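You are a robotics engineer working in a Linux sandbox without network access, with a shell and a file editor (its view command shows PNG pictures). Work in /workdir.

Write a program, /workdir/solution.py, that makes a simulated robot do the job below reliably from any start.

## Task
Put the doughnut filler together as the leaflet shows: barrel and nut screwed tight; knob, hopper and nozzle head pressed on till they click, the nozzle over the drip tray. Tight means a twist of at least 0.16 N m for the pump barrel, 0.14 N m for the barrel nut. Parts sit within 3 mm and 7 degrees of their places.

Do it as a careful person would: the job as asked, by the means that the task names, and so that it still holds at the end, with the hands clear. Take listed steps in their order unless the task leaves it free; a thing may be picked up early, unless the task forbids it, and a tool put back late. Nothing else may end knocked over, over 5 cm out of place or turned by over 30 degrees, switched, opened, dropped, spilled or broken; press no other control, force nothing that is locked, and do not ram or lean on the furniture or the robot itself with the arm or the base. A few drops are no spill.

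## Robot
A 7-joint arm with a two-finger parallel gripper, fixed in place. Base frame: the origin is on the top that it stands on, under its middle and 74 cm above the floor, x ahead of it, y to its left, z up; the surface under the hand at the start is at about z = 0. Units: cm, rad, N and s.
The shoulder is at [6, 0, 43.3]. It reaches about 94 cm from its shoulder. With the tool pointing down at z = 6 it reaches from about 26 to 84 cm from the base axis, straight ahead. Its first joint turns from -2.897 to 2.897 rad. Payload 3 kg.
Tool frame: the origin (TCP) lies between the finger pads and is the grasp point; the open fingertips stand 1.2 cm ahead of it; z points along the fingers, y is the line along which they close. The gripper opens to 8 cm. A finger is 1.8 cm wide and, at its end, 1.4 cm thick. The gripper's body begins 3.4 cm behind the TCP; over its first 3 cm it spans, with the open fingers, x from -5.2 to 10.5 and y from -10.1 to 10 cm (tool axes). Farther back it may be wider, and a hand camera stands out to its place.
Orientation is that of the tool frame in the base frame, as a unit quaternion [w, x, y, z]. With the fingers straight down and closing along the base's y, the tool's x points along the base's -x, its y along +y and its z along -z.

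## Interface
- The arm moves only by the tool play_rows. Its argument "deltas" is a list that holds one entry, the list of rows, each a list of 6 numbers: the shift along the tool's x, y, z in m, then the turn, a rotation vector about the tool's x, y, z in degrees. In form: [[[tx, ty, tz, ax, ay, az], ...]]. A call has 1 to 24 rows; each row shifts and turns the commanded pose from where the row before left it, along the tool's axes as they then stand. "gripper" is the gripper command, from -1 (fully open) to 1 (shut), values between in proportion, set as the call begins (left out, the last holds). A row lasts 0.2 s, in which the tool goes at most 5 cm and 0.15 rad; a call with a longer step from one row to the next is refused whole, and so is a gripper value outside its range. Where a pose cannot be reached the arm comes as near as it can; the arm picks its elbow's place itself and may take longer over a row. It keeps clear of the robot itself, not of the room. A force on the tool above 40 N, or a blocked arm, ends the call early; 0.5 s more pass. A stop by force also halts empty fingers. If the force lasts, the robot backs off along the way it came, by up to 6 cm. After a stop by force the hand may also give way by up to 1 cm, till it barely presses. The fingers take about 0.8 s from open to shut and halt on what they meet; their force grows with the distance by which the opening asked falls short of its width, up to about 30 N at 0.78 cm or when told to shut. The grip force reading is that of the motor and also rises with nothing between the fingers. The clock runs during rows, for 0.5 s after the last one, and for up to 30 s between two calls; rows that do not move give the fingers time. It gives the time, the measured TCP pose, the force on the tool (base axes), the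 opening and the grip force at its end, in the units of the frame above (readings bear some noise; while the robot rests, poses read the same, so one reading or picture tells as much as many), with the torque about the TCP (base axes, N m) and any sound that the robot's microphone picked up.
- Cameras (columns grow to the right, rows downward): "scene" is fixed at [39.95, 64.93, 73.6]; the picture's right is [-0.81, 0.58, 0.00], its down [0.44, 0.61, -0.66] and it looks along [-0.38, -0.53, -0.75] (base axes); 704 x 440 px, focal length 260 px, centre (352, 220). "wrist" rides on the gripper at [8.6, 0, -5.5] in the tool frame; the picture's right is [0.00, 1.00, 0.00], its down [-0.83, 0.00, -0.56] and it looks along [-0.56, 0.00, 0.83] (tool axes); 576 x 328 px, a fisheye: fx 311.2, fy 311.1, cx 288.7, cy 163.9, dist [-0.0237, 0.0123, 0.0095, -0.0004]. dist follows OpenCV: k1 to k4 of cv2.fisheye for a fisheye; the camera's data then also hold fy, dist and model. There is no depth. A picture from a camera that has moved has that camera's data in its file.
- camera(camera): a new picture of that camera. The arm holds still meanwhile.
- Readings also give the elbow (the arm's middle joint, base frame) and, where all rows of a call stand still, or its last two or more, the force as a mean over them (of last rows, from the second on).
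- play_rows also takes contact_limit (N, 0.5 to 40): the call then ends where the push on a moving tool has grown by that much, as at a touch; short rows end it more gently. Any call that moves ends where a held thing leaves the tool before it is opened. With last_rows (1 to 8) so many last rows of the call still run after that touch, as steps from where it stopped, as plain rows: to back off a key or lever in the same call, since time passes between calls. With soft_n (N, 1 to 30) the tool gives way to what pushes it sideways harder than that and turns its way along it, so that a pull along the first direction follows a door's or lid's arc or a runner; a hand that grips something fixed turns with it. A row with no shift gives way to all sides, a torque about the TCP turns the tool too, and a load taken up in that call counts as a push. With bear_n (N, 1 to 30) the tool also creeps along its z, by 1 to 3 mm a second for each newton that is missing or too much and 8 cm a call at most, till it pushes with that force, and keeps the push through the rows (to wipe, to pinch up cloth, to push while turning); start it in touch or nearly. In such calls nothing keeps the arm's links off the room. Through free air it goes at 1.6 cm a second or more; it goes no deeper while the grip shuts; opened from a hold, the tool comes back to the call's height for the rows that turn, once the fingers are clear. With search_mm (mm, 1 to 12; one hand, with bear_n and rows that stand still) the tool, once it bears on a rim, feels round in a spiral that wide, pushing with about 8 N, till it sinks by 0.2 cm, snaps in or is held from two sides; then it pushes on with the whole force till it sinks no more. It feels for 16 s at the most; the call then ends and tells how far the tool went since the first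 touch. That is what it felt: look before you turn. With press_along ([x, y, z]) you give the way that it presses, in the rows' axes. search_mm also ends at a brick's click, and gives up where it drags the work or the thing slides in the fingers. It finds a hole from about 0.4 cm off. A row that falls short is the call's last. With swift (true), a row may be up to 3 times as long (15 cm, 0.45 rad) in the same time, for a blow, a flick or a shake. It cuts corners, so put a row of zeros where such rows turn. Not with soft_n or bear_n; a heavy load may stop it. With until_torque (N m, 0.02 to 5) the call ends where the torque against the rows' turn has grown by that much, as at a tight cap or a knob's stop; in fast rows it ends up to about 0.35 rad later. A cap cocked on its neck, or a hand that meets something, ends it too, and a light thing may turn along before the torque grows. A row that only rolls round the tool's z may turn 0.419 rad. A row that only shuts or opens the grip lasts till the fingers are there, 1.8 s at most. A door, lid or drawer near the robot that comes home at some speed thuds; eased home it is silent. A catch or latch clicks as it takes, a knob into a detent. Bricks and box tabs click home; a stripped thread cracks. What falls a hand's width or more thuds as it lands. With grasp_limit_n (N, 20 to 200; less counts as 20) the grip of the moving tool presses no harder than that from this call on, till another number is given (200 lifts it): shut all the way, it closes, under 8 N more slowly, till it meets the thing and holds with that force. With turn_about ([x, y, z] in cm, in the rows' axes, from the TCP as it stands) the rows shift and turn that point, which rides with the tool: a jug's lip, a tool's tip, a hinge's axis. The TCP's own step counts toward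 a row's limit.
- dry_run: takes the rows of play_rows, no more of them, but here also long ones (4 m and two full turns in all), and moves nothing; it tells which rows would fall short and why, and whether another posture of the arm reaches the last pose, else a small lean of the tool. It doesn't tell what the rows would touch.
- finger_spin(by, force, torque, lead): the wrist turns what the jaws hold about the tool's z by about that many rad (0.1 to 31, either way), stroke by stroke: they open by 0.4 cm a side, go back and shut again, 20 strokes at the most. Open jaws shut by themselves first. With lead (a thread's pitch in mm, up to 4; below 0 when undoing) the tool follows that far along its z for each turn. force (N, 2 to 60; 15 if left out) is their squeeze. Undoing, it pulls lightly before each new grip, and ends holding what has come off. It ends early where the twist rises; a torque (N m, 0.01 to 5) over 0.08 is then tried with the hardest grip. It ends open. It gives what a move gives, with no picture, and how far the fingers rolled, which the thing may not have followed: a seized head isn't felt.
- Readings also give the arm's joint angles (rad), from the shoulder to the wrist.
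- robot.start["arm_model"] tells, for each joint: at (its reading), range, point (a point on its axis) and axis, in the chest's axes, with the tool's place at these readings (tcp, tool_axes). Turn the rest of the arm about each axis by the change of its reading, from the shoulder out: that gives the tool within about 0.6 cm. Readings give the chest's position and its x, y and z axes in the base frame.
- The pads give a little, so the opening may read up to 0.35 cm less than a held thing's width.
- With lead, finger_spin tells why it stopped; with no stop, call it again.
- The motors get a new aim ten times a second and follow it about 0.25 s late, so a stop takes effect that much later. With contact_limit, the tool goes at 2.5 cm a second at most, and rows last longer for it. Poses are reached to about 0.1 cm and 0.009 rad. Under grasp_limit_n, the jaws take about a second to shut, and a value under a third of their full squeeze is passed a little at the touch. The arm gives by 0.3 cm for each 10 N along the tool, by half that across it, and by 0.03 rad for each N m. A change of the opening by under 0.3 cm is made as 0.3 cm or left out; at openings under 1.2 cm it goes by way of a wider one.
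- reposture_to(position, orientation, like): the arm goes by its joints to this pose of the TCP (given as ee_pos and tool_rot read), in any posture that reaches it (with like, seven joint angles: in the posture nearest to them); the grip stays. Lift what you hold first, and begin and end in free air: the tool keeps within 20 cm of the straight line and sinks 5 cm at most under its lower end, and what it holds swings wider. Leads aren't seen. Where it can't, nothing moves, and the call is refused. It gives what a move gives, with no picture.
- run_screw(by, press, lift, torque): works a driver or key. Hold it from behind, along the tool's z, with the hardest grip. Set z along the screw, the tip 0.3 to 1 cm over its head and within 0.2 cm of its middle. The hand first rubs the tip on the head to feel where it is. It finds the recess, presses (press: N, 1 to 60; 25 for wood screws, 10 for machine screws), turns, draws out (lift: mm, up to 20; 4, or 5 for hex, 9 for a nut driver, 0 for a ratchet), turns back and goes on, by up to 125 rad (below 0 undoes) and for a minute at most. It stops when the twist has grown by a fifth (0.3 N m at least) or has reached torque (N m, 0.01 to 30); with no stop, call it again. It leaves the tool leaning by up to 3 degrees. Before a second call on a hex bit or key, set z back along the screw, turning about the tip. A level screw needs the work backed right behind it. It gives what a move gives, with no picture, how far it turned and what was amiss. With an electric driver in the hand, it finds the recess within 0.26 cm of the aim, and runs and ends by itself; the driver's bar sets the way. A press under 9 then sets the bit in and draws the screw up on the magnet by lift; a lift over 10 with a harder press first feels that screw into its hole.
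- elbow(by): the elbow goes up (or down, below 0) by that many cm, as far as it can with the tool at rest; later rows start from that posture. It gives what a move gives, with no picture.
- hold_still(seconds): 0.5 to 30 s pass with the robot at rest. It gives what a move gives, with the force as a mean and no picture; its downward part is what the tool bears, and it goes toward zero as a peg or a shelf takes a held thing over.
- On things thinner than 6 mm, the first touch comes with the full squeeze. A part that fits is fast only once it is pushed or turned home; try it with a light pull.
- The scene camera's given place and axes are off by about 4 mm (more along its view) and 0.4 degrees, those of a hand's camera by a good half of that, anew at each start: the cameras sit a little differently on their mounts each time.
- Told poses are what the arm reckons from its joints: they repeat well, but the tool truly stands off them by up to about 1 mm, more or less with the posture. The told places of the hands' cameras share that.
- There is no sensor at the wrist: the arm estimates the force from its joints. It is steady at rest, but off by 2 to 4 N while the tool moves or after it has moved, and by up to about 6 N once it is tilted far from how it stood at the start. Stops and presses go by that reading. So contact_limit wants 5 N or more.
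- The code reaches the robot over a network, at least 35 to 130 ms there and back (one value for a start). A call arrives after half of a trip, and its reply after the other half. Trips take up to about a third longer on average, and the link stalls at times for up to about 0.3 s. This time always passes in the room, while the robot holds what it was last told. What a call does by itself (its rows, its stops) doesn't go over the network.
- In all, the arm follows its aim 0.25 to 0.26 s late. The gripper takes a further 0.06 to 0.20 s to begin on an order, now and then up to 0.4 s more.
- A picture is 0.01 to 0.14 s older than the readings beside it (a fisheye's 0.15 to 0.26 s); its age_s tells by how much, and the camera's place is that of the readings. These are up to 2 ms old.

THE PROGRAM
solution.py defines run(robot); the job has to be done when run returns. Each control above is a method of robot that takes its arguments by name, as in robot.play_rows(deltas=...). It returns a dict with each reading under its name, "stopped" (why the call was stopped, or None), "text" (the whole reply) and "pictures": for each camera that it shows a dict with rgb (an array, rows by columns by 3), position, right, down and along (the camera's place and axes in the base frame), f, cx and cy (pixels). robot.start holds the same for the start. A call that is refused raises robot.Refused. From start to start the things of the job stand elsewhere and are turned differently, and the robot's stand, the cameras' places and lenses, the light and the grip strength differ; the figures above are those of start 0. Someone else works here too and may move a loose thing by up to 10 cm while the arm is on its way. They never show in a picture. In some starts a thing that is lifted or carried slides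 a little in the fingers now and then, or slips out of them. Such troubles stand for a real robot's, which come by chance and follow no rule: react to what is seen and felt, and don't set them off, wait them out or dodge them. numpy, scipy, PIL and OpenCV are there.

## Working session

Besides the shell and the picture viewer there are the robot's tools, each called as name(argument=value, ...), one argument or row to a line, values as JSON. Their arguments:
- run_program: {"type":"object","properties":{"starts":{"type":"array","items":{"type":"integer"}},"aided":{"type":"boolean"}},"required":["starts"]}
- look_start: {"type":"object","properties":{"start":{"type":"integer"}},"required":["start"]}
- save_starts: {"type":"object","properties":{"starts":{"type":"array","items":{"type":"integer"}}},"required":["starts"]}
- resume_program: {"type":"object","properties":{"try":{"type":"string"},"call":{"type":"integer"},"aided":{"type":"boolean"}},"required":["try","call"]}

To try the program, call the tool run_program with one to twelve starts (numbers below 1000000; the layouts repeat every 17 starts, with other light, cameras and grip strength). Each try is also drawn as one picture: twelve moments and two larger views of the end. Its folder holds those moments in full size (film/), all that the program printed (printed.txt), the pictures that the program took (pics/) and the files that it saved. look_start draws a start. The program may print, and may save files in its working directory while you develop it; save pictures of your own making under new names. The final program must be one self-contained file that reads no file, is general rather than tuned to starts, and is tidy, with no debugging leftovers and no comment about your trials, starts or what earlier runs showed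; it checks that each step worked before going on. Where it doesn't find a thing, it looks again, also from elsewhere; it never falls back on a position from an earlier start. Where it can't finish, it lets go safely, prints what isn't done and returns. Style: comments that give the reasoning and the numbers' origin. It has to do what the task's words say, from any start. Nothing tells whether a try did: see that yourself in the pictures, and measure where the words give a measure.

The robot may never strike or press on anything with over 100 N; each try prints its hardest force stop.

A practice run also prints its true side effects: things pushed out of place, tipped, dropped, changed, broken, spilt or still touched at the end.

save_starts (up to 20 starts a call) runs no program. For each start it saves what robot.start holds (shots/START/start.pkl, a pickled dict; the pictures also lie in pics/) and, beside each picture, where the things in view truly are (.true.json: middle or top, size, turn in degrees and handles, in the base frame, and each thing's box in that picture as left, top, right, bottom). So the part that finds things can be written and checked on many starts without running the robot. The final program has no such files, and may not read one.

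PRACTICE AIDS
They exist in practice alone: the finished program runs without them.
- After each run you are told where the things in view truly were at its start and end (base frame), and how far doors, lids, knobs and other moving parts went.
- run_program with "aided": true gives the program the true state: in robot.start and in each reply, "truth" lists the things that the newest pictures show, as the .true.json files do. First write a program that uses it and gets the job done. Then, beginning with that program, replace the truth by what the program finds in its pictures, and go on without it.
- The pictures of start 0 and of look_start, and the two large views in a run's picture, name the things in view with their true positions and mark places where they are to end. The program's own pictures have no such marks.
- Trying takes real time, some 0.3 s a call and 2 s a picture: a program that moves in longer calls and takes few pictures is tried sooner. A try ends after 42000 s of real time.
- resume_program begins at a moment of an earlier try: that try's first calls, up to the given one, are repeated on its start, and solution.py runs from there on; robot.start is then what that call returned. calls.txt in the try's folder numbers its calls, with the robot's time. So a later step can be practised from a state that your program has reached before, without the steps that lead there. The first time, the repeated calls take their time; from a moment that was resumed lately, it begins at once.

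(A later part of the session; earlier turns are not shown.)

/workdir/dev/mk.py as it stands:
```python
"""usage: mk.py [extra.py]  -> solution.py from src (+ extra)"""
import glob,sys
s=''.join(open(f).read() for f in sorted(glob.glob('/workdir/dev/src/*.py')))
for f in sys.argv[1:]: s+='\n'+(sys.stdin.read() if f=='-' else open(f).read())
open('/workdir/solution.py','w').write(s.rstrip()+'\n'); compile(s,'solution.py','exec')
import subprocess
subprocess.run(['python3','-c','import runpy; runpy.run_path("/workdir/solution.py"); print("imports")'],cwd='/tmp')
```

```bash
cd /workdir && cat dev/src/k_job.py
```

```text
# ------------------------------------------------------------ moving parts

def resting_poses(shape, rest, spot):
    poses = turned_about(shape.resting(rest, spot), EZ, spot)
    if abs(rest[2, 2]) > 0.99:
        return poses
    return [p for pose in poses[::2] for p in lookalikes(shape, pose)[::12]]


class Handler:
    """Takes parts up, carries them and sets them down."""

    def __init__(self, arm, work):
        self.arm, self.work = arm, work
        self.thing = self.apparent = None       # the part last taken up, and how it looked in the hand

    def pick(self, thing, plan):
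        arm, shape, grip, way = self.arm, thing.shape, plan.grip, plan.pick
        arm.grip(grip.opening, grasp_limit_n=200)
        arm.travel(self.work.room(), way)
        # A part found again just where it seemed to be gone is only hard to see from above.
        faint = np.linalg.norm(thing.middle - thing.missed_at) < 0.5
        for stop in (way.near, way.tool):
            if not faint and not self.work.shows([arm.look()], thing, least=BARE):
                thing.missed_at = thing.middle
                raise Trouble("it is no longer where it was seen")
            arm.feel_to(stop)
        # A full grip would fold a seal ring; 9 mm under its size holds it with about 3 N.
        arm.grip(grip.width - 0.9 if shape is SEAL else 0)
        if shape is not SEAL and (arm.width < 0.1 or abs(arm.width - grip.width) > 0.45):
            raise Trouble(f"the fingers shut to {arm.width:.1f} cm, not {grip.width:.1f} cm")
        pose = way.tool @ grip.tool.inverse
        arm.held = Held(shape, arm.pose.inverse @ pose)
        self.thing, thing.pose, thing.leads = thing, None, [pose]
        # One picture misjudges depth, but later ones err alike: compared with it they show a slide.
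        spread = [0.3, 0.05, 0.3, 0.005, 0.05, 0.005]
        self.apparent = arm.pose.inverse @ fit(shape, pose, [arm.look()], spread, 0.5, arm.pose.R)
        arm.move(way.top)

    def check_hold(self, view):
        """Looks whether the part is still in the fingers, and allows for its sliding down in them."""
        arm = self.arm
        shape, pose = arm.held.shape, arm.pose @ arm.held.pose
        if shape is SEAL:
            if not arm.has_ring(view):
                arm.held = None
                raise Trouble("it is no longer in the fingers")
            return
        match, rise = fit_height(shape, arm.pose @ self.apparent, [view], -1.5, 0.0)
        if match > SEEN and rise < -0.2:
            arm.held = Held(shape, arm.pose.inverse @ pose.shifted(EZ * rise))

    def carry(self, way, goal, height):
        """Brings the held part to height cm above goal; gives the tool's pose that puts it there."""
        arm = self.arm
        arm.travel(self.work.room(), way)
        view = arm.look()
        self.check_hold(view)
        if goal.p[2] >= DECK - 0.1 and not self.work.shows([view], self.work.base, 0.6):
            raise Trouble("the filler is not where it was")
        tool = goal @ arm.held.pose.inverse
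        arm.move(tool.shifted(EZ * height))
        return tool

    def release(self, pose, way):
        arm = self.arm
        arm.held, self.thing.pose, self.thing.leads = None, pose, []
        arm.grip(arm.width + 1.1)
        arm.rise(max(4, way.top.p[2] - arm.aim.p[2]))

    def set_down(self, way, goal):
        tool = self.carry(way, goal, 1.8)
        self.arm.line(tool.shifted(-EZ * 0.4), 1.0, contact_limit=5)
        self.release(goal, way)
        self.thing = None

    def stage(self, thing, rests, off=np.inf):
        """A plan that puts the part on a free spot, in the first of these rests that can be had.

        The spot is a hand's width (20 cm) or more from the point off.
        """
        room = self.work.room(thing)
        spots = list(islice((p for p in room.free_spots(thing.middle) if np.linalg.norm(p - off) > 20), 3))
        for rest, spot in product(rests, spots):
            plan = plan_move(thing.shape, room, thing.pose, room, resting_poses(thing.shape, rest, spot), 4)
            if plan.grip:
                return plan
        return NO_PLAN

    def put_aside(self, thing, off=np.inf):
        self.work.locate(thing)
        plan = self.stage(thing, thing.shape.releases, off)
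        if plan.grip:
            self.pick(thing, plan)
            self.set_down(plan.place, plan.goal)

    def push_free(self, thing):
        """Slides a part out of a place where the hand cannot grip it."""
        arm, work = self.arm, self.work
        way, stroke = plan_push(thing, work.room(thing), work.room())
        if not way.tool:
            raise Trouble("there is no way to take hold of it")
        arm.grip(0)
        arm.travel(work.room(), way)
        arm.feel_to(way.near)
        arm.feel_to(way.tool)
        arm.line(way.tool.shifted(stroke), contact_limit=10)
        thing.leads = [thing.pose.shifted(arm.pose.p - way.tool.p)]
        arm.move(arm.aim.shifted(-0.7 * unit(stroke)))
        arm.move(arm.aim.shifted(way.top.p - way.tool.p))

    def clear_round(self, thing):
        """Puts aside the neighbouring part that most keeps the hand from this one, or else pushes it free."""
        work = self.work
        distance = {t: np.linalg.norm(t.middle - thing.middle) for t in work.known(thing) if t.loose}
        near = sorted((t for t in distance if distance[t] < 18), key=distance.get)
        if pick_cost(thing, work.room(thing, *near)) < pick_cost(thing, work.room(thing)):
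            self.put_aside(min(near, key=lambda t: pick_cost(thing, work.room(thing, t))), thing.middle)
        else:
            self.push_free(thing)

    def fetch(self, thing, seat, height):
        """Takes a part up so that it can go straight down onto its seat from height cm above.

        One that lies, or stands awkwardly, is first stood up on a free spot: it is then seen
        and held more exactly.
        """
        shape, work = thing.shape, self.work
        goals = turned_about(seat, EZ, seat.p) if shape.round else [seat]
        for moves in range(5):
            work.locate(thing)
            room, goal_room = work.room(thing), work.room(thing, work=seat.p)
            plan = direct = plan_move(shape, room, thing.pose, goal_room, goals, height)
            if direct.cost > 2.5:
                aside = self.stage(thing, shape.rests[:1])
                if aside.cost < direct.cost + 2 and plan_move(shape, room, aside.goal, goal_room, goals, height,
                                                              direct.cost - 2).grip:
                    plan = aside
            if not plan.grip or not moves and (plan.grip.skew or plan.pick.cost > 5):       # in a tight place
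                lying = self.stage(thing, shape.releases[1:])
                plan = lying if lying.cost < plan.cost - 1 else plan
            if not plan.grip:
                self.clear_round(thing)
                continue
            self.pick(thing, plan)
            if plan is direct:
                return plan
            self.set_down(plan.place, plan.goal)
        raise Trouble("it could not be stood up")

    def retreat(self):
        """After trouble: puts a held part aside, and brings the open hand up into free air."""
        arm, thing = self.arm, self.thing
        if not arm.held:
            arm.grip(arm.width + 1.1)
            if thing and thing.loose:       # a lost part is first sought under the hand
                thing.pose, thing.astray = thing.pose or Pose(arm.pose.p * [1, 1, 0]), True
        room = self.work.room()
        near = [t for t in self.work.fitted if np.linalg.norm((t.pose.p - arm.pose.p)[:2]) < 6]
        top = max([room.safe_height] + [t.pose.p[2] + t.shape.height + 1 for t in near])
        arm.line(arm.aim.shifted(EZ * max(0.5, top - room.lowest(arm.aim, arm.held))), contact_limit=25)
        if arm.held:
            shape, in_hand = arm.held
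            for rest, spot in product(shape.releases, islice(room.free_spots(arm.pose.p), 3)):
                tools = [pose @ in_hand.inverse for pose in resting_poses(shape, rest, spot)]
                way = best_approach(room, tools, arm.width + 1, 4, arm.held)
                if way.tool:
                    return self.set_down(way, way.tool @ in_hand)


# ------------------------------------------------------------------ the job

# Heights (cm) of a part's underside, measured by touch: at which it clears what it goes onto,
# under which it has surely entered, down to which the fingers take it, the highest at which it is
# seen when let go there (the spring's coils look alike one turn up), and at its seat.
Step = namedtuple("Step", "shape port clear entered lowest left seat")
STEPS = [Step(VALVE, INLET, 7.4, 6.3, 5.2, 5.65, 5.2),
         Step(VALVE, OUTLET, 7.4, 6.3, 5.2, 5.65, 5.2),
         Step(SEAL, INLET, 8.8, 7.9, 7.0, 8.2, 5.2),
         Step(SEAL, OUTLET, 8.8, 7.9, 7.0, 8.2, 5.2),
         Step(BARREL, PUMP, 6.55, 6.2, 5.85, 6.3, 5.25),
         Step(SPRING, PUMP, 13.75, 12.0, 10.9, 8.3, 6.45),
         Step(PISTON, PUMP, 13.75, 12.3, 11.5, 12.1, 11.5),
         Step(NUT, PUMP, 20.5, 14.2, 13.3, 13.9, 12.7),
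         Step(DOSE, PUMP, 20.5, 18.0, 16.9, 14.8, 14.3),
         Step(KNOB, PUMP, 20.5, 20.1, 19.65, 20.3, 19.5),
         Step(HOPPER, INLET, 8.8, 6.9, 6.3, 7.1, 6.1),
         Step(NOZZLE, OUTLET, 8.8, 7.1, 6.8, 7.2, 6.1),
         Step(LID, INLET, 17.1, 16.7, 16.3, 16.8, 16.3)]
PITCH, THREAD = 0.2, 6 * np.pi      # both threads take three turns of 2 mm
GIVE = 0.03     # cm by which the arm yields to each newton along the tool
TRIES = 10


class Job:
    """Fits the parts, one step after the other."""

    def __init__(self, robot):
        self.arm = Arm(robot)
        self.work = Workplace(self.arm)
        self.handler = Handler(self.arm, self.work)
        self.start_afresh()

    def start_afresh(self):
        """Forgets what was heard and felt of the part last put on."""
        self.arm.heard = ""
        self.turned = 0.0       # how far it has been screwed
        self.jammed = False     # whether pressing has failed to seat it

    def seat(self, step):
        return self.work.base.pose @ Pose([*step.port[:2], step.seat])

    def insert(self, step, thing):
        """Puts the part on its port as far as it goes in the fingers, and lets go."""
        arm = self.arm
        goal = self.seat(step).shifted(EZ * (step.lowest - step.seat))
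        height = step.clear + 1.5 - step.lowest
        plan = self.handler.fetch(thing, goal, height)
        tool = self.handler.carry(plan.place, plan.goal, height)
        self.start_afresh()
        if step.shape is SEAL:      # once it is round the valve, let it spring back nearly round
            arm.line(tool.shifted(EZ * 0.9), contact_limit=6)
            arm.grip(4.25)
            arm.line(tool, 1.2, contact_limit=6)    # a first touch on the stub's rim is a mere jolt
        for feels_left in (2, 1, 0):
            arm.line(arm.aim.shifted(EZ * (tool.p[2] - 0.4 - arm.aim.p[2])), 1.2, contact_limit=6)
            if arm.pose.p[2] - tool.p[2] < step.entered - step.lowest:
                break
            if not feels_left:
                raise Trouble(f"it stuck {arm.pose.p[2] - tool.p[2]:.1f} cm too high")
            arm.bear(10, 1, search_mm=5)
        if step.shape in (KNOB, NOZZLE) and "snap" not in arm.heard:
            arm.bear(28, 1.6)
        self.handler.release(self.seat(step), plan.place)

    def in_place(self, step, thing):
        """Whether the part is seen on its port, as low as it goes without being fastened."""
        seat = self.seat(step)
        if not thing.pose or np.linalg.norm((thing.pose.p - seat.p)[:2]) > 6:
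            return False
        match, height = self.work.sight_on(thing, seat, step.clear - step.seat)
        # A level seal ring shows nearly all its edges, one cocked by 15 degrees 0.8 of them.
        # Pressing mostly rights such a ring; one that has jammed instead is put on anew.
        least = SURE if step.shape is not SEAL else 0.85 if self.jammed else 0.7
        return match > least and step.seat + height < step.left

    def reach(self, seat, height, width, leans=(0.0,)):
        """Brings the fingertips, opened to width, to this height over a seat."""
        room, best = self.work.room(work=seat.p), NO_APPROACH
        for lean in leans:
            tool = Pose([*seat.p[:2], height], hand_axes(0, lean)) @ Pose([-PAD * np.sign(lean), 0, -1.2])
            way = best_approach(room, turned_about(tool, EZ, seat.p), width, 2.5, limit=best.cost - 8 * abs(lean))
            if way.cost < best.cost - 8 * abs(lean):
                best = way
        if not best.tool:
            raise Trouble("the hand cannot get over it")
        self.arm.grip(width)
        self.arm.travel(self.work.room(), best)
        self.arm.feel_to(best.tool)
        return best

    def press(self, step, width, force):
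        """Pushes a part to its seat with the fingertips; gives how far above it they stopped.

        The hand is aimed under the seat by as much as the arm yields to this force.
        """
        arm, above = self.arm, step.left + 0.8 - step.seat
        way = self.reach(self.seat(step), step.seat + step.shape.height + above, width, (0.0, 0.15, -0.15, 0.3, -0.3))
        arm.line(way.tool.shifted(-EZ * (above + GIVE * force)), 0.8, contact_limit=force + 3)
        left = above + arm.pose.p[2] - way.tool.p[2]
        arm.rise(1.5, 2.0)      # eased off, since the pads may cling to the part
        arm.move(way.top)
        return left

    def screw_barrel(self, seat):
        """Spins the barrel in by its upper end, to 0.4 N m: well over the 0.16 N m asked for."""
        arm = self.arm
        way = self.reach(seat, seat.p[2] + 6.7, 5.2)
        for _ in range(3):
            arm.spin(by=THREAD + 3, force=20, torque=0.4, lead=10 * PITCH)
            if arm.stopped:
                break
        tight = "torque asked for" in arm.stopped
        arm.grip(5.2)
        arm.rise(way.top.p[2] - arm.aim.p[2])
        if not tight:
            raise Trouble("it did not get tight")

    def nut_stroke(self, seat):
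        """The widest easy turn, in steps of 0.1 rad, of a hand that leans 43 degrees to pass the rod."""
        room, kinematics = self.work.room(work=seat.p), self.arm.kinematics
        least, best = np.inf, None
        for first in spaced(0, 2 * np.pi, 0.25):
            poses = [Pose(seat.p + EZ * (1.15 - PITCH * angle / (2 * np.pi)), hand_axes(first - angle, -0.75))
                     @ Pose([0, 0, -0.3]) for angle in np.arange(25) * 0.1]
            way = room.approach(poses[0], 6.2, 3)
            q, worst = way.posture, way.cost
            for count, pose in enumerate(poses):
                if worst >= least:
                    break
                before, (q, strain) = q, kinematics.nearest(q, pose)
                jump = np.inf if count and np.abs(q - before).max() > 0.3 else 0
                worst = max(worst, strain + jump + crowding(min(room.hand_gap(pose, 6.2), room.arm_gap(q))))
                if count > 3 and worst + 30 / count < least:
                    least, best = worst + 30 / count, (way, poses[:count + 1])
        if not best:
            raise Trouble("there is no room to turn it")
        return best

    def screw_nut(self, seat):
        """Turns the nut stroke by stroke, the last of the way in short ones, till it is tight.

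        The twist reads off by up to 0.5 N m, depending on the posture; what it drops by as the
        fingers open is the true twist, to within about 0.15 N m. Only a mean over four short
        strokes is therefore believed, and it has to pass the 0.14 N m asked for by half.
        They differ in length, since the pads' hold changes along the nut's facets.
        """
        arm, twists = self.arm, []
        way, stroke = self.nut_stroke(seat)
        arm.grip(6.2)
        arm.travel(self.work.room(), way)
        arm.feel_to(way.tool)
        while len(twists) < 4 or np.mean(twists[-4:]) < 0.21:
            if self.turned > 2 * THREAD:
                raise Trouble("it did not get tight")
            arm.grip(0, grasp_limit_n=20)       # the pads then slip before the thread takes harm
            if abs(arm.width - 4.9) > 0.4:
                raise Trouble("it is not between the fingers")
            to_go = int((THREAD - self.turned) / 0.1)
            steps = min(to_go if to_go > 0 else 2 + len(twists) % 4, len(stroke) - 1)
            self.turned += 0.1 * steps
            arm.follow(stroke[1:steps + 1])
            wound = arm.twist
            arm.grip(6.2)
            if to_go <= 0:
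                twists.append(wound - arm.twist)
            arm.follow(stroke[steps - 1::-1])
        arm.move(way.top)

    def fasten(self, step, thing):
        """Presses or screws a part home; valves, spring, piston, dose ring and lid lie loose."""
        shape = step.shape
        if shape is SEAL:
            # The fingertips pass the 3 cm stub by 2 mm and ride on the ring.
            self.jammed = self.press(step, 3.4, 28) > 0.2
            if self.jammed:
                raise Trouble("it did not go down its stub")
        elif shape in (BARREL, NUT):
            screw = self.screw_barrel if shape is BARREL else self.screw_nut
            screw(self.seat(step))
            # Unscrewed it stands 0.6 cm high; the pictures give its height to within 0.2 cm.
            if self.work.sight_on(thing, self.seat(step), 0.8)[1] > 0.4:
                raise Trouble("it has not gone down its thread")
        elif shape in (KNOB, HOPPER, NOZZLE):
            for force in (22, 30):
                if "snap" not in self.arm.heard:
                    self.press(step, 8 if shape is HOPPER else 0, force)
            if "snap" not in self.arm.heard:
                raise Trouble("it did not click")

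    def fit_part(self, step, thing):
        if not self.in_place(step, thing):
            self.insert(step, thing)
            if not self.in_place(step, thing):
                raise Trouble("it is not seen in its place")
        thing.pose, thing.astray = self.seat(step), False
        self.fasten(step, thing)
        thing.loose = False
        self.work.fitted.append(thing)
        self.start_afresh()

    def make_way(self, thing):
        """Puts a part aside if the growing filler would shut it in before its turn."""
        work = self.work
        earlier = takewhile(lambda step: step.shape is not thing.shape, STEPS)
        room = Room(self.arm, work.table, work.known(thing) + [Thing(step.shape, self.seat(step)) for step in earlier])
        later = pick_cost(thing, room) if thing.pose else 0
        if later > 5 and pick_cost(thing, work.room(thing)) < later - 2:
            self.handler.put_aside(thing)

    def persist(self, subject, action, *arguments, tries=TRIES):
        """Does an action; after trouble it frees the hand and tries again. Tells whether it worked."""
        for attempt in range(tries):
            try:
                if attempt:
                    place = self.arm.pose.p
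                    self.handler.retreat()
                    self.work.check_base()
                    self.work.check_round(place)
                action(*arguments)
                return True
            except (Trouble, self.arm.robot.Refused, ValueError) as trouble:    # the last: a fit without data
                print(f"{subject}: {trouble}")
                self.arm.failed.append(self.arm.errand)
        return False

    def assemble(self):
        """Does the steps in order, as far as they work."""
        work = self.work
        if not self.persist("looking round", work.take_stock, tries=3):
            return
        for thing in work.loose():
            if not self.persist(thing.shape.name, self.make_way, thing):
                return
        for step in STEPS:
            # Of two like parts, the one that stands upright is the easier.
            thing = min((t for t in work.loose() if t.shape is step.shape), key=lambda t: t.pose.tilt if t.pose else 4)
            if not self.persist(thing.shape.name, self.fit_part, step, thing):
                return


def run(robot):
    try:
        job = Job(robot)
    except Trouble as trouble:
        print(f"Nothing is fitted: {trouble}")
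        return
    job.assemble()
    job.persist("clearing the hand", job.handler.retreat, tries=3)
    left = [step.shape.name for step in STEPS[len(job.work.fitted):]]
    print("Not fitted: " + ", ".join(left) if left else "The filler is put together.")
```

```bash
cd /workdir && cut -c1-160 dev/src/a_head.py
```

```text
"""Assembles the doughnut filler in the order of its leaflet."""
import heapq
from collections import namedtuple
from copy import copy
from itertools import islice, product, takewhile

import cv2
import numpy as np
from scipy.spatial import cKDTree
from scipy.spatial.transform import Rotation

EX, EY, EZ = np.eye(3)


class Trouble(Exception):
    """A step did not work; the text says what was seen or felt."""


class OutOfReach(Trouble):
    """No move was found for something, so none was made."""


# ---------------------------------------------------------------- geometry

def unit(v):
    v = np.asarray(v, float)
    return v / (np.linalg.norm(v, axis=-1, keepdims=True) + 1e-12)


def turn(vector):
    return Rotation.from_rotvec(vector).as_matrix()


def turn_vector(matrix):
    return Rotation.from_matrix(matrix).as_rotvec()


def angle_between(a, b):
    return float(np.arctan2(np.linalg.norm(np.cross(a, b)), np.dot(a, b)))


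def swing(a, b):
    """The shortest rotation that takes direction a to direction b."""
    return turn(unit(np.cross(a, b)) * angle_between(a, b))


def wrap(angle):
    return (angle + np.pi) % (2 * np.pi) - np.pi


def spaced(low, high, step):
    """Middles of equal cells, about step wide, between low and high."""
    count = max(1, int(round((high - low) / step)))
    return low + (np.arange(count) + 0.5) * (high - low) / count


def heading(angle):
    return np.stack([np.cos(angle), np.sin(angle), np.zeros_like(angle)], -1)


def bearing(v):
    return np.arctan2(v[..., 1], v[..., 0])


class Pose:
    """A rigid placement: position p (cm) and axes R (columns)."""

    def __init__(self, p=(0, 0, 0), R=np.eye(3)):
        self.p, self.R = np.array(p, float), np.array(R, float)

    def __matmul__(self, other):
        return Pose(self.p + self.R @ other.p, self.R @ other.R)

    @property
    def inverse(self):
        return Pose(-self.p @ self.R, self.R.T)

    @property
    def axis(self):
        return self.R[:, 2]

    @property
    def tilt(self):
        return angle_between(self.axis, EZ)

    def place(self, points):
        return np.asarray(points, float) @ self.R.T + self.p

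    def local(self, points):
        return (points - self.p) @ self.R

    def shifted(self, shift):
        return Pose(self.p + shift, self.R)

    def turned(self, rotation, about):
        return Pose(about + rotation @ (self.p - about), rotation @ self.R)

    def toward(self, other, share):
        return Pose(self.p + share * (other.p - self.p),
                    self.R @ turn(share * turn_vector(self.R.T @ other.R)))

    def gap(self, other):
        """Distance and angle to another pose."""
        return (np.linalg.norm(other.p - self.p),
                np.linalg.norm(turn_vector(self.R.T @ other.R)))


def hand_axes(yaw, pitch=0.0):
    """Fingers down, camera looking along yaw; pitch > 0 lowers the camera's side."""
    return turn(EZ * yaw) @ np.diag([-1.0, 1, -1]) @ turn(-EY * pitch)
```

```bash
cd /workdir && python3 dev/mk.py && wc solution.py && md5sum solution.py && grep -nE "open\(|truth|imwrite|pickle|aided|DEBUG|TODO" solution.py | head; cp solution.py dev/final_v1.py
```

```text
imports
  2072  13117 105737 solution.py
5b64434e4ffaf8659d14348b45a6c796  solution.py
```

run_program(
  starts=[400,401,402,403,404,405,406,407,408],
)

```text
start 400: the program ran to its end; ended at 1176 s after 614 calls; force stops 1, the hardest at 84 N; side effects: none; picture: runs/059_start400/film.png
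truly, at the start (base frame, cm): filler base middle [37.3, 32.4, 3.7], turned 2.0 degrees; valve middle [46.5, 46.2, 1.8], turned -11.0 degrees; seal ring middle [-0.6, 38.7, 1.0], turned 71.0 degrees; valve middle [51.3, 16.9, 1.8], turned -67.0 degrees; seal ring middle [-6.5, 30.3, 0.9], turned -11.0 degrees; hopper lid middle [78.7, 37.5, 2.2], turned 18.0 degrees; spring middle [61.4, 21.6, 3.1], turned 166.0 degrees; piston middle [76.1, 8.7, 4.5], turned 63.0 degrees; dose ring middle [68.2, 31.2, 1.1], turned -90.0 degrees; hopper middle [16.9, 50.3, 5.5], turned 166.0 degrees; nozzle head middle [19.6, 62.9, 2.3], turned -123.0 degrees; pump barrel middle [64.4, 40.1, 2.5], turned 135.0 degrees; barrel nut middle [66.2, 12.1, 0.8], turned 167.0 degrees; pump knob middle [28.2, 48.9, 1.5], turned -91.0 degrees
truly, at the end (base frame, cm): filler base middle [37.3, 32.4, 3.7], turned 2.0 degrees; seal ring middle [28.5, 35.7, 5.7], turned -18.0 degrees; seal ring middle [47.1, 36.3, 5.7], turned -163.0 degrees; hopper lid middle [28.4, 35.6, 18.1], turned -145.0 degrees; spring middle [39.2, 35.9, 9.0], turned -103.0 degrees; piston middle [39.0, 35.9, 16.0], turned 155.0 degrees; dose ring middle [39.1, 35.9, 14.9], turned 167.0 degrees; hopper middle [28.4, 35.6, 11.6], turned 137.0 degrees; nozzle head middle [47.2, 33.4, 8.5], turned 3.0 degrees; pump barrel middle [39.0, 36.0, 9.5], turned -133.0 degrees; barrel nut middle [39.0, 36.0, 13.5], turned -118.0 degrees; pump knob middle [39.0, 35.9, 21.0], turned -164.0 degrees; drying mat middle [6.0, 28.3, 0.3], turned -7.0 degrees
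seal ring: the arm was stopped: the held thing left the tool; the commanded pose is now the measured one
nozzle head: it is no longer where it was seen
The filler is put together.

start 401: the program ran to its end; ended at 1160 s after 543 calls; force stops 0; side effects: none; picture: runs/059_start401/film.png
truly, at the start (base frame, cm): filler base middle [40.7, -1.8, 3.7], turned -48.0 degrees; valve middle [17.0, 33.7, 2.3], turned -49.0 degrees; seal ring middle [21.8, 21.5, 1.0], turned -24.0 degrees; valve middle [64.6, -31.9, 2.3], turned -85.0 degrees; seal ring middle [8.9, 35.5, 0.5], turned 114.0 degrees; hopper lid middle [74.8, -15.6, 2.2], turned -133.0 degrees; spring middle [68.0, -29.2, 3.1], turned -63.0 degrees; piston middle [58.6, -27.6, 5.0], turned 139.0 degrees; dose ring middle [52.6, -16.0, 1.1], turned 84.0 degrees; hopper middle [24.7, 42.6, 6.0], turned 139.0 degrees; nozzle head middle [45.8, 21.1, 2.3], turned -43.0 degrees; pump barrel middle [80.7, -29.8, 2.0], turned -45.0 degrees; barrel nut middle [70.1, -39.2, 0.8], turned 24.0 degrees; pump knob middle [42.0, 32.3, 1.7], turned -125.0 degrees
truly, at the end (base frame, cm): filler base middle [40.7, -1.8, 3.7], turned -48.0 degrees; seal ring middle [37.4, 7.1, 5.7], turned -71.0 degrees; seal ring middle [50.0, -6.7, 5.7], turned 80.0 degrees; hopper lid middle [37.3, 7.0, 18.1], turned 59.0 degrees; spring middle [44.5, -0.8, 9.0], turned 175.0 degrees; piston middle [44.5, -0.8, 16.0], turned -147.0 degrees; dose ring middle [44.5, -0.8, 14.9], turned 156.0 degrees; hopper middle [37.4, 7.0, 11.6], turned -163.0 degrees; nozzle head middle [47.9, -8.7, 8.5], turned -46.0 degrees; pump barrel middle [44.5, -0.8, 9.5], turned 51.0 degrees; barrel nut middle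 [44.5, -0.8, 13.5], turned -54.0 degrees; pump knob middle [44.5, -0.8, 21.0], turned 61.0 degrees; drying mat middle [25.6, 30.2, 0.3], turned -24.0 degrees
The filler is put together.

start 402: the program ran to its end; ended at 1173 s after 574 calls; force stops 0; side effects: none; picture: runs/059_start402/film.png
truly, at the start (base frame, cm): filler base middle [27.0, -19.0, 3.7], turned -90.0 degrees; valve middle [26.2, 0.2, 2.3], turned -163.0 degrees; seal ring middle [49.3, -0.4, 0.5], turned -40.0 degrees; valve middle [42.1, -32.7, 1.8], turned 105.0 degrees; seal ring middle [17.0, 31.4, 0.5], turned 140.0 degrees; hopper lid middle [28.5, -41.0, 2.2], turned 81.0 degrees; spring middle [10.2, -34.9, 2.6], turned -99.0 degrees; piston middle [26.0, -57.5, 5.0], turned 149.0 degrees; dose ring middle [9.7, -26.2, 0.6], turned 143.0 degrees; hopper middle [36.4, 29.7, 5.5], turned -118.0 degrees; nozzle head middle [34.7, 4.0, 2.8], turned -100.0 degrees; pump barrel middle [8.3, -54.4, 2.0], turned 34.0 degrees; barrel nut middle [30.3, -67.4, 0.8], turned -17.0 degrees; pump knob middle [50.3, -17.9, 1.5], turned -170.0 degrees; drying mat middle [29.5, -49.0, 0.3], turned -90.0 degrees
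truly, at the end (base frame, cm): filler base middle [27.0, -19.0, 3.7], turned -90.0 degrees; seal ring middle [30.5, -10.2, 5.7], turned 95.0 degrees; seal ring middle [30.6, -28.8, 5.7], turned 62.0 degrees; hopper lid middle [30.6, -10.1, 18.1], turned -96.0 degrees; spring middle [30.6, -20.9, 9.0], turned -69.0 degrees; piston middle [30.5, -20.8, 16.0], turned 178.0 degrees; dose ring middle [30.5, -20.8, 14.9], turned -111.0 degrees; hopper middle [30.5, -10.2, 11.6], turned 140.0 degrees; nozzle head middle [27.7, -28.9, 8.4], turned -89.0 degrees; pump barrel middle [30.5, -20.8, 9.5], turned 90.0 degrees; barrel nut middle [30.5, -20.8, 13.5], turned 96.0 degrees; pump knob middle [30.5, -20.8, 21.0], turned 10.0 degrees; drying mat middle [29.5, 11.0, 0.3], turned -90.0 degrees; leaflet middle [55.5, -46.0, 13.3], turned -90.0 degrees
dose ring: it slipped out of the fingers
The filler is put together.

start 403: the program ran to its end; ended at 1558 s after 822 calls; force stops 2, the hardest at 54 N; side effects: none; picture: runs/059_start403/film.png
truly, at the start (base frame, cm): filler base middle [28.2, 17.7, 3.7], turned -44.0 degrees; valve middle [22.9, 35.6, 0.8], turned -124.0 degrees; seal ring middle [12.4, 30.8, 1.0], turned 136.0 degrees; valve middle [29.5, -19.8, 1.8], turned -84.0 degrees; seal ring middle [-9.2, 37.8, 1.0], turned 159.0 degrees; hopper lid middle [68.1, -6.0, 2.1], turned -149.0 degrees; spring middle [43.0, 5.2, 3.1], turned 45.0 degrees; piston middle [33.5, -16.3, 1.1], turned -166.0 degrees; dose ring middle [52.5, 11.7, 1.1], turned -172.0 degrees; hopper middle [3.0, 50.5, 6.0], turned 166.0 degrees; nozzle head middle [16.6, 46.1, 2.2], turned 106.0 degrees; pump barrel middle [20.2, -9.2, 2.0], turned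 158.0 degrees; barrel nut middle [60.9, -21.8, 0.8], turned -123.0 degrees; pump knob middle [31.4, 38.3, 1.5], turned 153.0 degrees; leaflet middle [67.4, 19.4, 13.3], turned -45.0 degrees; drying mat middle [52.0, -3.2, 0.3], turned -45.0 degrees
truly, at the end (base frame, cm): filler base middle [28.2, 17.8, 3.7], turned -44.0 degrees; seal ring middle [24.4, 26.4, 5.7], turned 93.0 degrees; seal ring middle [37.8, 13.5, 5.7], turned 115.0 degrees; hopper lid middle [24.4, 26.3, 18.1], turned -93.0 degrees; piston middle [32.0, 19.0, 16.0], turned 63.0 degrees; dose ring middle [32.0, 19.0, 14.9], turned 9.0 degrees; hopper middle [24.3, 26.4, 11.6], turned -104.0 degrees; nozzle head middle [35.7, 11.4, 8.4], turned -45.0 degrees; pump barrel middle [31.9, 19.0, 9.5], turned -14.0 degrees; barrel nut middle [31.9, 19.0, 13.5], turned -109.0 degrees; pump knob middle [32.0, 19.0, 21.0], turned 124.0 degrees; drying mat middle [3.7, 35.6, 0.3], turned -36.0 degrees
pump barrel: it is no longer where it was seen
pump barrel: the arm did not get through: stopped in row 6: the force on the tool passed its limit at 54 N (the readings are from after the stop); the commanded pose is now the measured one
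pump barrel: it slipped out of the fingers
piston: it slipped out of the fingers
piston: it slipped out of the fingers
piston: it slipped out of the fingers
piston: it slipped out of the fingers
The filler is put together.

start 404: the program ran to its end; ended at 1203 s after 604 calls; force stops 0; side effects: none; picture: runs/059_start404/film.png
truly, at the start (base frame, cm): filler base middle [49.0, -3.3, 3.7], turned -144.0 degrees; valve middle [41.4, 8.4, 1.8], turned 160.0 degrees; seal ring middle [76.7, -2.9, 0.5], turned -22.0 degrees; valve middle [32.2, -13.6, 2.3], turned 159.0 degrees; seal ring middle [59.5, 38.4, 1.0], turned -119.0 degrees; hopper lid middle [25.9, -30.9, 2.2], turned -132.0 degrees; spring middle [15.0, -39.8, 2.6], turned 149.0 degrees; piston middle [21.4, 8.4, 4.5], turned -117.0 degrees; dose ring middle [24.7, -19.9, 1.1], turned 67.0 degrees; hopper middle [84.2, 34.7, 3.9], turned -147.0 degrees; nozzle head middle [66.4, 18.9, 2.8], turned -11.0 degrees; pump barrel middle [15.8, -25.9, 2.5], turned -101.0 degrees; barrel nut middle [3.2, -31.2, 0.8], turned -7.0 degrees; pump knob middle [70.2, 3.5, 1.5], turned -139.0 degrees; leaflet middle [44.9, -39.8, 13.3], turned -136.0 degrees; drying mat middle [24.8, -22.5, 0.3], turned -132.0 degrees
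truly, at the end (base frame, cm): filler base middle [49.0, -3.3, 3.7], turned -144.0 degrees; seal ring middle [58.3, -1.0, 5.7], turned 88.0 degrees; seal ring middle [43.2, -12.0, 5.7], turned 66.0 degrees; hopper lid middle [58.1, -1.0, 18.1], turned -127.0 degrees; spring middle [49.6, -7.3, 9.0], turned -175.0 degrees; piston middle [49.7, -7.3, 16.0], turned -170.0 degrees; dose ring middle [49.6, -7.2, 14.9], turned 14.0 degrees; hopper middle [58.2, -1.0, 11.6], turned 19.0 degrees; nozzle head middle [41.5, -9.6, 8.4], turned -145.0 degrees; pump barrel middle [49.6, -7.2, 9.5], turned 81.0 degrees; barrel nut middle [49.6, -7.2, 13.5], turned 60.0 degrees; pump knob middle [49.7, -7.3, 21.0], turned 122.0 degrees; drying mat middle [63.9, 26.8, 0.3], turned -119.0 degrees
hopper: it slipped out of the fingers
The filler is put together.

start 405: the program ran to its end; ended at 1226 s after 622 calls; force stops 0; side effects: none; picture: runs/059_start405/film.png
truly, at the start (base frame, cm): filler base middle [21.9, 23.3, 3.7], turned -45.0 degrees; valve middle [16.7, 8.0, 1.8], turned -57.0 degrees; seal ring middle [-9.9, 60.1, 0.5], turned -128.0 degrees; valve middle [41.3, 23.9, 1.8], turned 45.0 degrees; seal ring middle [-19.7, 44.9, 0.5], turned -168.0 degrees; hopper lid middle [39.9, 9.8, 2.2], turned 164.0 degrees; spring middle [21.3, 40.5, 2.6], turned 124.0 degrees; piston middle [47.6, -17.8, 4.5], turned 64.0 degrees; dose ring middle [35.5, -1.0, 1.1], turned -46.0 degrees; hopper middle [7.8, 59.0, 6.0], turned -64.0 degrees; nozzle head middle [34.2, 30.2, 2.3], turned 66.0 degrees; pump barrel middle [18.1, -9.8, 2.0], turned 59.0 degrees; barrel nut middle [46.5, -1.0, 1.3], turned -49.0 degrees; pump knob middle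 [35.7, 42.3, 1.5], turned 165.0 degrees; leaflet middle [60.4, 26.3, 13.3], turned -45.0 degrees; drying mat middle [44.9, 3.9, 0.3], turned -45.0 degrees
truly, at the end (base frame, cm): filler base middle [21.9, 23.3, 3.7], turned -45.0 degrees; seal ring middle [18.2, 32.0, 5.7], turned 113.0 degrees; seal ring middle [31.4, 18.9, 5.7], turned -136.0 degrees; hopper lid middle [18.2, 31.9, 18.1], turned -121.0 degrees; piston middle [25.7, 24.5, 16.0], turned 154.0 degrees; dose ring middle [25.7, 24.5, 14.9], turned -1.0 degrees; hopper middle [18.2, 32.0, 11.6], turned 176.0 degrees; nozzle head middle [29.3, 16.8, 8.4], turned -44.0 degrees; pump barrel middle [25.7, 24.5, 9.5], turned 46.0 degrees; barrel nut middle [25.7, 24.5, 13.5], turned -5.0 degrees; pump knob middle [25.7, 24.5, 21.0], turned 105.0 degrees; drying mat middle [2.5, 46.3, 0.3], turned -45.0 degrees; leaflet middle [60.4, 26.3, 13.3], turned -45.0 degrees
The filler is put together.

start 406: the program ran to its end; ended at 1267 s after 604 calls; force stops 1, the hardest at 40 N; side effects: none; picture: runs/059_start406/film.png
truly, at the start (base frame, cm): filler base middle [33.9, 7.5, 3.7], turned -43.0 degrees; valve middle [25.6, 25.3, 2.3], turned -53.0 degrees; seal ring middle [1.1, 46.6, 0.5], turned -126.0 degrees; valve middle [50.4, 18.8, 1.8], turned 3.0 degrees; seal ring middle [8.6, 37.6, 1.0], turned -41.0 degrees; hopper lid middle [67.5, -9.5, 2.2], turned -45.0 degrees; spring middle [54.5, 6.5, 1.2], turned -135.0 degrees; piston middle [42.8, 16.7, 4.5], turned -124.0 degrees; dose ring middle [46.3, -34.9, 0.6], turned -69.0 degrees; hopper middle [22.9, 44.5, 6.0], turned -81.0 degrees; nozzle head middle [45.5, 26.5, 2.3], turned 132.0 degrees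; pump barrel middle [45.9, -9.5, 2.5], turned -5.0 degrees; barrel nut middle [76.3, -19.8, 0.8], turned 180.0 degrees; pump knob middle [17.0, 28.3, 2.0], turned -45.0 degrees; drying mat middle [16.6, 32.2, 0.3], turned -45.0 degrees
truly, at the end (base frame, cm): filler base middle [33.9, 7.5, 3.7], turned -43.0 degrees; seal ring middle [43.5, 3.3, 5.7], turned -63.0 degrees; seal ring middle [30.0, 16.0, 5.7], turned -53.0 degrees; hopper lid middle [30.0, 16.0, 18.1], turned 17.0 degrees; spring middle [37.6, 8.9, 9.0], turned 27.0 degrees; piston middle [37.7, 8.8, 16.0], turned -123.0 degrees; dose ring middle [37.6, 8.8, 14.9], turned -7.0 degrees; hopper middle [29.9, 16.1, 11.6], turned -167.0 degrees; nozzle head middle [41.5, 1.4, 8.6], turned -43.0 degrees; pump barrel middle [37.6, 8.8, 9.5], turned 16.0 degrees; barrel nut middle [37.6, 8.8, 13.5], turned -47.0 degrees; pump knob middle [37.7, 8.8, 21.0], turned -133.0 degrees; drying mat middle [16.6, 32.2, 0.3], turned -45.0 degrees
nozzle head: it slipped out of the fingers
The filler is put together.

start 407: the program ran to its end; ended at 1385 s after 692 calls; force stops 0; side effects: none; picture: runs/059_start407/film.png
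truly, at the start (base frame, cm): filler base middle [34.2, 9.5, 3.7], turned -49.0 degrees; valve middle [39.2, 35.6, 1.8], turned 42.0 degrees; seal ring middle [9.9, 25.5, 1.0], turned -45.0 degrees; valve middle [42.8, -4.7, 0.8], turned 39.0 degrees; seal ring middle [-4.7, 24.9, 0.5], turned 149.0 degrees; hopper lid middle [73.2, -18.4, 2.0], turned -25.0 degrees; spring middle [56.4, 6.6, 2.6], turned -173.0 degrees; piston middle [47.2, -33.8, 4.5], turned -100.0 degrees; dose ring middle [40.2, -16.7, 0.6], turned -128.0 degrees; hopper middle [5.4, 46.1, 3.9], turned 93.0 degrees; nozzle head middle [28.0, 46.4, 2.2], turned 125.0 degrees; pump barrel middle [51.6, -9.0, 2.5], turned 48.0 degrees; barrel nut middle [63.3, -8.9, 1.3], turned -66.0 degrees; pump knob middle [25.2, -3.8, 1.5], turned -88.0 degrees; drying mat middle [59.7, -9.6, 0.3], turned -51.0 degrees
truly, at the end (base frame, cm): filler base middle [34.3, 9.5, 3.7], turned -49.0 degrees; seal ring middle [31.1, 18.4, 5.7], turned -94.0 degrees; seal ring middle [43.5, 4.4, 5.7], turned -109.0 degrees; hopper lid middle [31.2, 18.4, 18.1], turned -105.0 degrees; piston middle [38.1, 10.4, 16.0], turned -45.0 degrees; dose ring middle [38.1, 10.4, 14.9], turned -87.0 degrees; hopper middle [31.1, 18.4, 11.6], turned 143.0 degrees; nozzle head middle [41.2, 2.6, 8.4], turned -49.0 degrees; barrel nut middle [38.1, 10.4, 13.5], turned -57.0 degrees; pump knob middle [38.1, 10.4, 21.0], turned -91.0 degrees; drying mat middle [16.6, 32.2, 0.3], turned -45.0 degrees
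The filler is put together.

start 408: the program ran to its end; ended at 2928 s after 1204 calls; force stops 1, the hardest at 64 N; side effects: none; picture: runs/059_start408/film.png
truly, at the start (base frame, cm): filler base middle [29.6, 12.7, 3.7], turned -89.0 degrees; valve middle [44.1, 26.5, 1.8], turned -100.0 degrees; seal ring middle [35.6, 40.0, 1.0], turned 20.0 degrees; valve middle [43.8, 0.7, 1.8], turned 179.0 degrees; seal ring middle [19.8, 51.6, 1.0], turned -80.0 degrees; hopper lid middle [33.6, -19.9, 2.2], turned -157.0 degrees; spring middle [16.1, -27.4, 2.6], turned 137.0 degrees; piston middle [23.7, -26.2, 5.0], turned 27.0 degrees; dose ring middle [16.4, 9.0, 0.6], turned -38.0 degrees; hopper middle [34.2, 56.0, 6.0], turned -93.0 degrees; nozzle head middle [43.1, 14.7, 2.3], turned 166.0 degrees; pump barrel middle [46.7, -9.8, 2.4], turned -22.0 degrees; barrel nut middle [32.3, -37.9, 0.8], turned -85.0 degrees; pump knob middle [50.6, 17.0, 1.5], turned -158.0 degrees; leaflet middle [61.4, -14.0, 13.3], turned -90.0 degrees; drying mat middle [34.5, -19.0, 0.3], turned -90.0 degrees
truly, at the end (base frame, cm): filler base middle [29.6, 12.7, 3.7], turned -89.0 degrees; seal ring middle [33.1, 21.6, 5.7], turned -100.0 degrees; valve middle [33.1, 21.5, 7.0], turned -172.0 degrees; seal ring middle [33.3, 2.9, 5.7], turned -140.0 degrees; hopper lid middle [33.6, -19.9, 2.2], turned -157.0 degrees; spring middle [33.3, 11.0, 9.0], turned -96.0 degrees; piston middle [33.2, 11.0, 16.0], turned 132.0 degrees; dose ring middle [33.2, 11.0, 14.9], turned -33.0 degrees; hopper middle [33.0, 21.5, 11.6], turned 12.0 degrees; nozzle head middle [67.0, 5.9, 2.7], turned 90.0 degrees; pump barrel middle [33.1, 10.9, 9.5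], turned 164.0 degrees; barrel nut middle [33.1, 10.9, 13.5], turned -30.0 degrees; pump knob middle [33.2, 11.0, 21.0], turned 157.0 degrees; leaflet middle [61.0, -13.7, 13.3], turned -89.0 degrees; drying mat middle [34.5, -19.0, 0.3], turned -90.0 degrees
nozzle head: it slipped out of the fingers
valve: the hand did not get down to it
valve: the hand did not get down to it
valve: the hand did not get down to it
pump barrel: it slipped out of the fingers
nozzle head: it slipped out of the fingers
nozzle head: there is no way to take hold of it
nozzle head: the arm was stopped: the force on the tool passed its limit at 64 N (the readings are from after the stop); the commanded pose is now the measured one
nozzle head: there is no way to take hold of it
nozzle head: there is no way to take hold of it
nozzle head: there is no way to take hold of it
nozzle head: there is no way to take hold of it
nozzle head: there is no way to take hold of it
nozzle head: there is no way to take hold of it
nozzle head: there is no way to take hold of it
Not fitted: nozzle head, hopper lid
```

```bash
cd /workdir && ls runs/059_start400 && head -c 600 runs/059_start400/calls.txt; echo; grep -nE "force|left the tool|stop" runs/059_start400/calls.txt | cut -c1-220 | head; cat sm lf al; cat dev/dbg.py | head -80
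```

```text
calls.txt
film
film.png
pics
printed.txt
solution.py
1 1.3 s play_rows
2 3.0 s reposture_to
3 3.1 s camera
4 4.9 s reposture_to
5 5.0 s camera
6 7.0 s reposture_to
7 7.1 s camera
8 8.9 s reposture_to
9 9.0 s camera
10 12.4 s reposture_to
11 12.6 s camera
12 15.1 s reposture_to
13 17.1 s reposture_to
14 17.4 s camera
15 18.9 s reposture_to
16 19.0 s camera
17 20.5 s reposture_to
18 20.5 s camera
19 22.7 s reposture_to
20 22.8 s camera
21 24.3 s reposture_to
22 24.4 s camera
23 30.6 s reposture_to
24 30.7 s camera
25 34.7 s reposture_to
26 34.8 s camera
27 37.6 s reposture_to
28 37.7 s camera
29 41.9 s reposture_to
30 42.0 s camera
31 43.2 s repos
#!/bin/bash
for d in /workdir/runs/$1*; do echo -n "$(basename $d): "; grep -A12 CRASH $d/log.txt;  grep -E '^!!|END|feel' $d/log.txt | cut -c1-150 | sed 's/, /,/g; s/^ *//' | tr '\n' '|'; echo; done
#!/bin/bash
sed -e 's/  */ /g; s/\[ /[/g; s/ \]/]/g; s/pump //; s/ ring//' /workdir/runs/$1/log.txt | sed -n "$2" | cut -c1-140
#!/bin/bash
# al run from to
d=$(ls -d /workdir/runs/$1* | tail -1); awk -v a=$2 -v b=$3 '$1>=a && $1<=b' $d/all.txt | sed -e 's/ (the readings are from after the stop)//; s/, /,/g; s/contact_limit/cl/; s/play_r //' | if [ -z "$4" ]; then sed 's/ q \[.*//'; else cat; fi | cut -c1-230
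import pickle,time
np.set_printoptions(suppress=True,linewidth=200,precision=2)
LOG=open('log.txt','w'); PICS=[]
def L(*a): print(*a,file=LOG,flush=True)
class Spy:
    def __init__(s,r): s.r=r; s.start=r.start; s.Refused=r.Refused; s.o=r.start; s.tag=''; s.n=0; s.all=open('all.txt','w'); s.truth=[]
    def __getattr__(s,name):
        def f(**k):
            try: o=getattr(s.r,name)(**k)
            except s.Refused as e: print('  refused',name,e,file=s.all,flush=True); raise
            s.n+=1
            if name=='camera':
                w,*v=s.o['tool_rot']; p=dict(o['pictures'][k['camera']]); s.truth=o.get('truth') or []
                p.update(tag=s.tag,n=s.n,p=np.array(s.o['ee_pos']),R=Rotation.from_quat([*v,w]).as_matrix(),width=s.o['width'],q=np.array(s.o['joint angles']),truth=o.get('truth')); PICS.append(p)
                print(s.n,'camera',len(PICS)-1,s.tag,file=s.all,flush=True)
            elif 'ee_pos' in o:
                s.o=o; ex={a:b for a,b in o.items() if not a.startswith('stop') and a not in('text','clock','ee_pos','tool_rot','contact_force','moment','width','grasp_force','joint angles','elbow',"joints allow a turn about the tool's z of",'truth','pictures','chest position','chest axes','arm_model','mean force')}
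                s.line=f"t{o['clock']} p{o['ee_pos']} F{o['contact_force']} Mz{o['moment'][2]} w{o['width']}/{o['grasp_force']:.0f} {(o.get('stopped') or '').split('; the commanded')[0].replace('the force on the tool changed by as much as was asked','touch')} {ex or ''}"
                print(s.n,name[:6],{a:b for a,b in k.items() if a not in('deltas','position','orientation','like')} or '',s.line,'q',np.array(o['joint angles']),file=s.all,flush=True)
            return o
        return f
RUN=run
def run(robot):
    global SPY
    SPY=Spy(robot)
    try: job(SPY)
    finally: pickle.dump(PICS,open('pics.pkl','wb'))
```

```bash
cd /workdir && python3 dev/mk.py dev/dbg.py dev/trace.py && cat dev/src/h_arm.py
```

```text
imports
# ------------------------------------------------------------------ the arm

class Arm:
    """Moves the hand and keeps the newest readings.

    Rows count from the commanded pose, which the readings only scatter around; aim follows it.
    """

    def __init__(self, robot):
        self.robot, self.kinematics = robot, Kinematics(robot.start)
        self.mount = Pose()     # the hand camera's true place, seen from its told one
        self.held, self.heard = None, ""
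        self.failed = []        # tool poses that led to trouble: a second try goes about it otherwise
        self.read(robot.start)
        self.aim = self.errand = self.pose
        self.camera = self.pose.inverse @ View(robot.start["pictures"]["wrist"]).camera

    def read(self, reply):
        w, x, y, z = reply["tool_rot"]
        self.pose = Pose(reply["ee_pos"], Rotation.from_quat([x, y, z, w]).as_matrix())
        self.joints, self.width = np.array(reply["joint angles"]), reply["width"]
        self.twist, self.stopped = reply["moment"][2], reply.get("stopped") or ""
        self.heard += str(reply.get("heard", ""))
        if self.stopped:
            self.aim = self.pose
        # A soft ring that comes off a stub narrows at once, which feels as if it had left.
        if self.held and (self.width < 0.06 or "left the tool" in self.stopped and not self.has_ring()):
            self.held = None
            raise Trouble("it slipped out of the fingers")

    def follow(self, path, **options):
        """Goes through the poses, one a row; tells whether it got to the last."""
        for first in range(0, len(path), 24):
            poses = [self.aim, *path[first:first + 24]]
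            steps = [a.inverse @ b for a, b in zip(poses, poses[1:])]
            rows = [np.r_[step.p / 100, np.degrees(turn_vector(step.R))].tolist() for step in steps]
            self.aim = poses[-1]
            self.read(self.robot.play_rows(deltas=[rows], **options))
            if self.stopped or self.pose.gap(self.aim)[0] > 1.3:    # 40 N bend the arm by 1.2 cm
                return False
        return True

    def line(self, goal, speed=10.0, **options):
        """Goes straight to goal at speed (cm/s); tells whether it got there."""
        start = self.aim
        distance, angle = start.gap(goal)
        count = int(max(distance / (0.2 * speed), angle / 0.1)) + 1
        arrived = self.follow([start.toward(goal, (i + 1) / count) for i in range(count)], **options)
        if "on the row's line" in self.stopped:
            self.aim = start.toward(goal, (self.pose.p - start.p) @ (goal.p - start.p) / (distance ** 2 + 1e-4))
        return arrived

    def move(self, goal, speed=10.0):
        """A straight move through what should be free air."""
        if not self.line(goal, speed):
            raise Trouble(f"the arm did not get through: {self.stopped or 'it fell short'}")

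    def feel_to(self, goal):
        """A slow straight move to a pose beside a thing; it stops at a touch of 10 N."""
        self.line(goal, contact_limit=10)
        if self.pose.gap(goal)[0] > 0.4:
            raise Trouble("the hand did not get down to it")

    def rise(self, height, speed=10.0):
        return self.line(self.aim.shifted(EZ * height), speed)

    def grip(self, width, **options):
        command = float(np.clip(1 - width / 4, -1, 1))
        self.read(self.robot.play_rows(deltas=[[[0.0] * 6]], gripper=command, **options))

    def bear(self, force, seconds, **options):
        """Pushes straight down with a steady force (N), following what gives way.

        The arm yields twice as much along the tool as across it, which would take a leaning
        hand sideways and cock the part; so the push is aimed a little toward the tool's axis.
        """
        along = -self.pose.R[2] * [0.7, 0.7, 1]
        self.read(self.robot.play_rows(deltas=[[[0.0] * 6] * round(5 * seconds)], bear_n=force,
                                       press_along=along.tolist(), **options))
        self.aim = self.pose

    def spin(self, **options):
        self.read(self.robot.finger_spin(**options))
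        self.aim = self.pose

    def swing(self, posture, goal=None, halvings=4):
        """Turns the joints evenly to a posture; a long or refused move is made in halves."""
        goal, middle = goal or self.kinematics.tool(posture), (self.joints + posture) / 2
        if np.linalg.norm(self.kinematics.tool(middle).p - (self.pose.p + goal.p) / 2) < 12:
            x, y, z, w = Rotation.from_matrix(goal.R).as_quat().tolist()
            try:
                reply = self.robot.reposture_to(position=goal.p.tolist(), orientation=[w, x, y, z],
                                                like=posture.tolist())
            except self.robot.Refused:
                reply = None
            if reply:
                self.aim = goal
                self.read(reply)
                if self.stopped:
                    raise Trouble(f"the arm was stopped: {self.stopped}")
                return
        if not halvings:
            self.move(goal)
            return
        self.swing(middle, None, halvings - 1)
        self.swing(posture, goal, halvings - 1)

    def travel(self, room, approach):
        """From free air to the top of an approach."""
        self.errand = approach.tool
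        *between, last = room.route(self.joints, approach.posture, self.width, self.held)
        for posture in between:
            self.swing(posture)
        self.swing(last, approach.top)

    def has_ring(self, view=None):
        """Whether a seal ring is in the fingers; squeezed oval, it still fills half of its place with blue."""
        if self.held.shape is not SEAL:
            return False
        view = view or self.look()
        uv = view.project((self.pose @ self.held.pose).place(SEAL.cloud))
        return sample(view.colours["blue"] * view.open, uv).sum() > 0.25 * sample(view.open, uv).sum()

    def look(self):
        view = View(self.robot.camera(camera="wrist")["pictures"]["wrist"], self.pose, self.width)
        view.camera = view.camera @ self.mount
        return view
```

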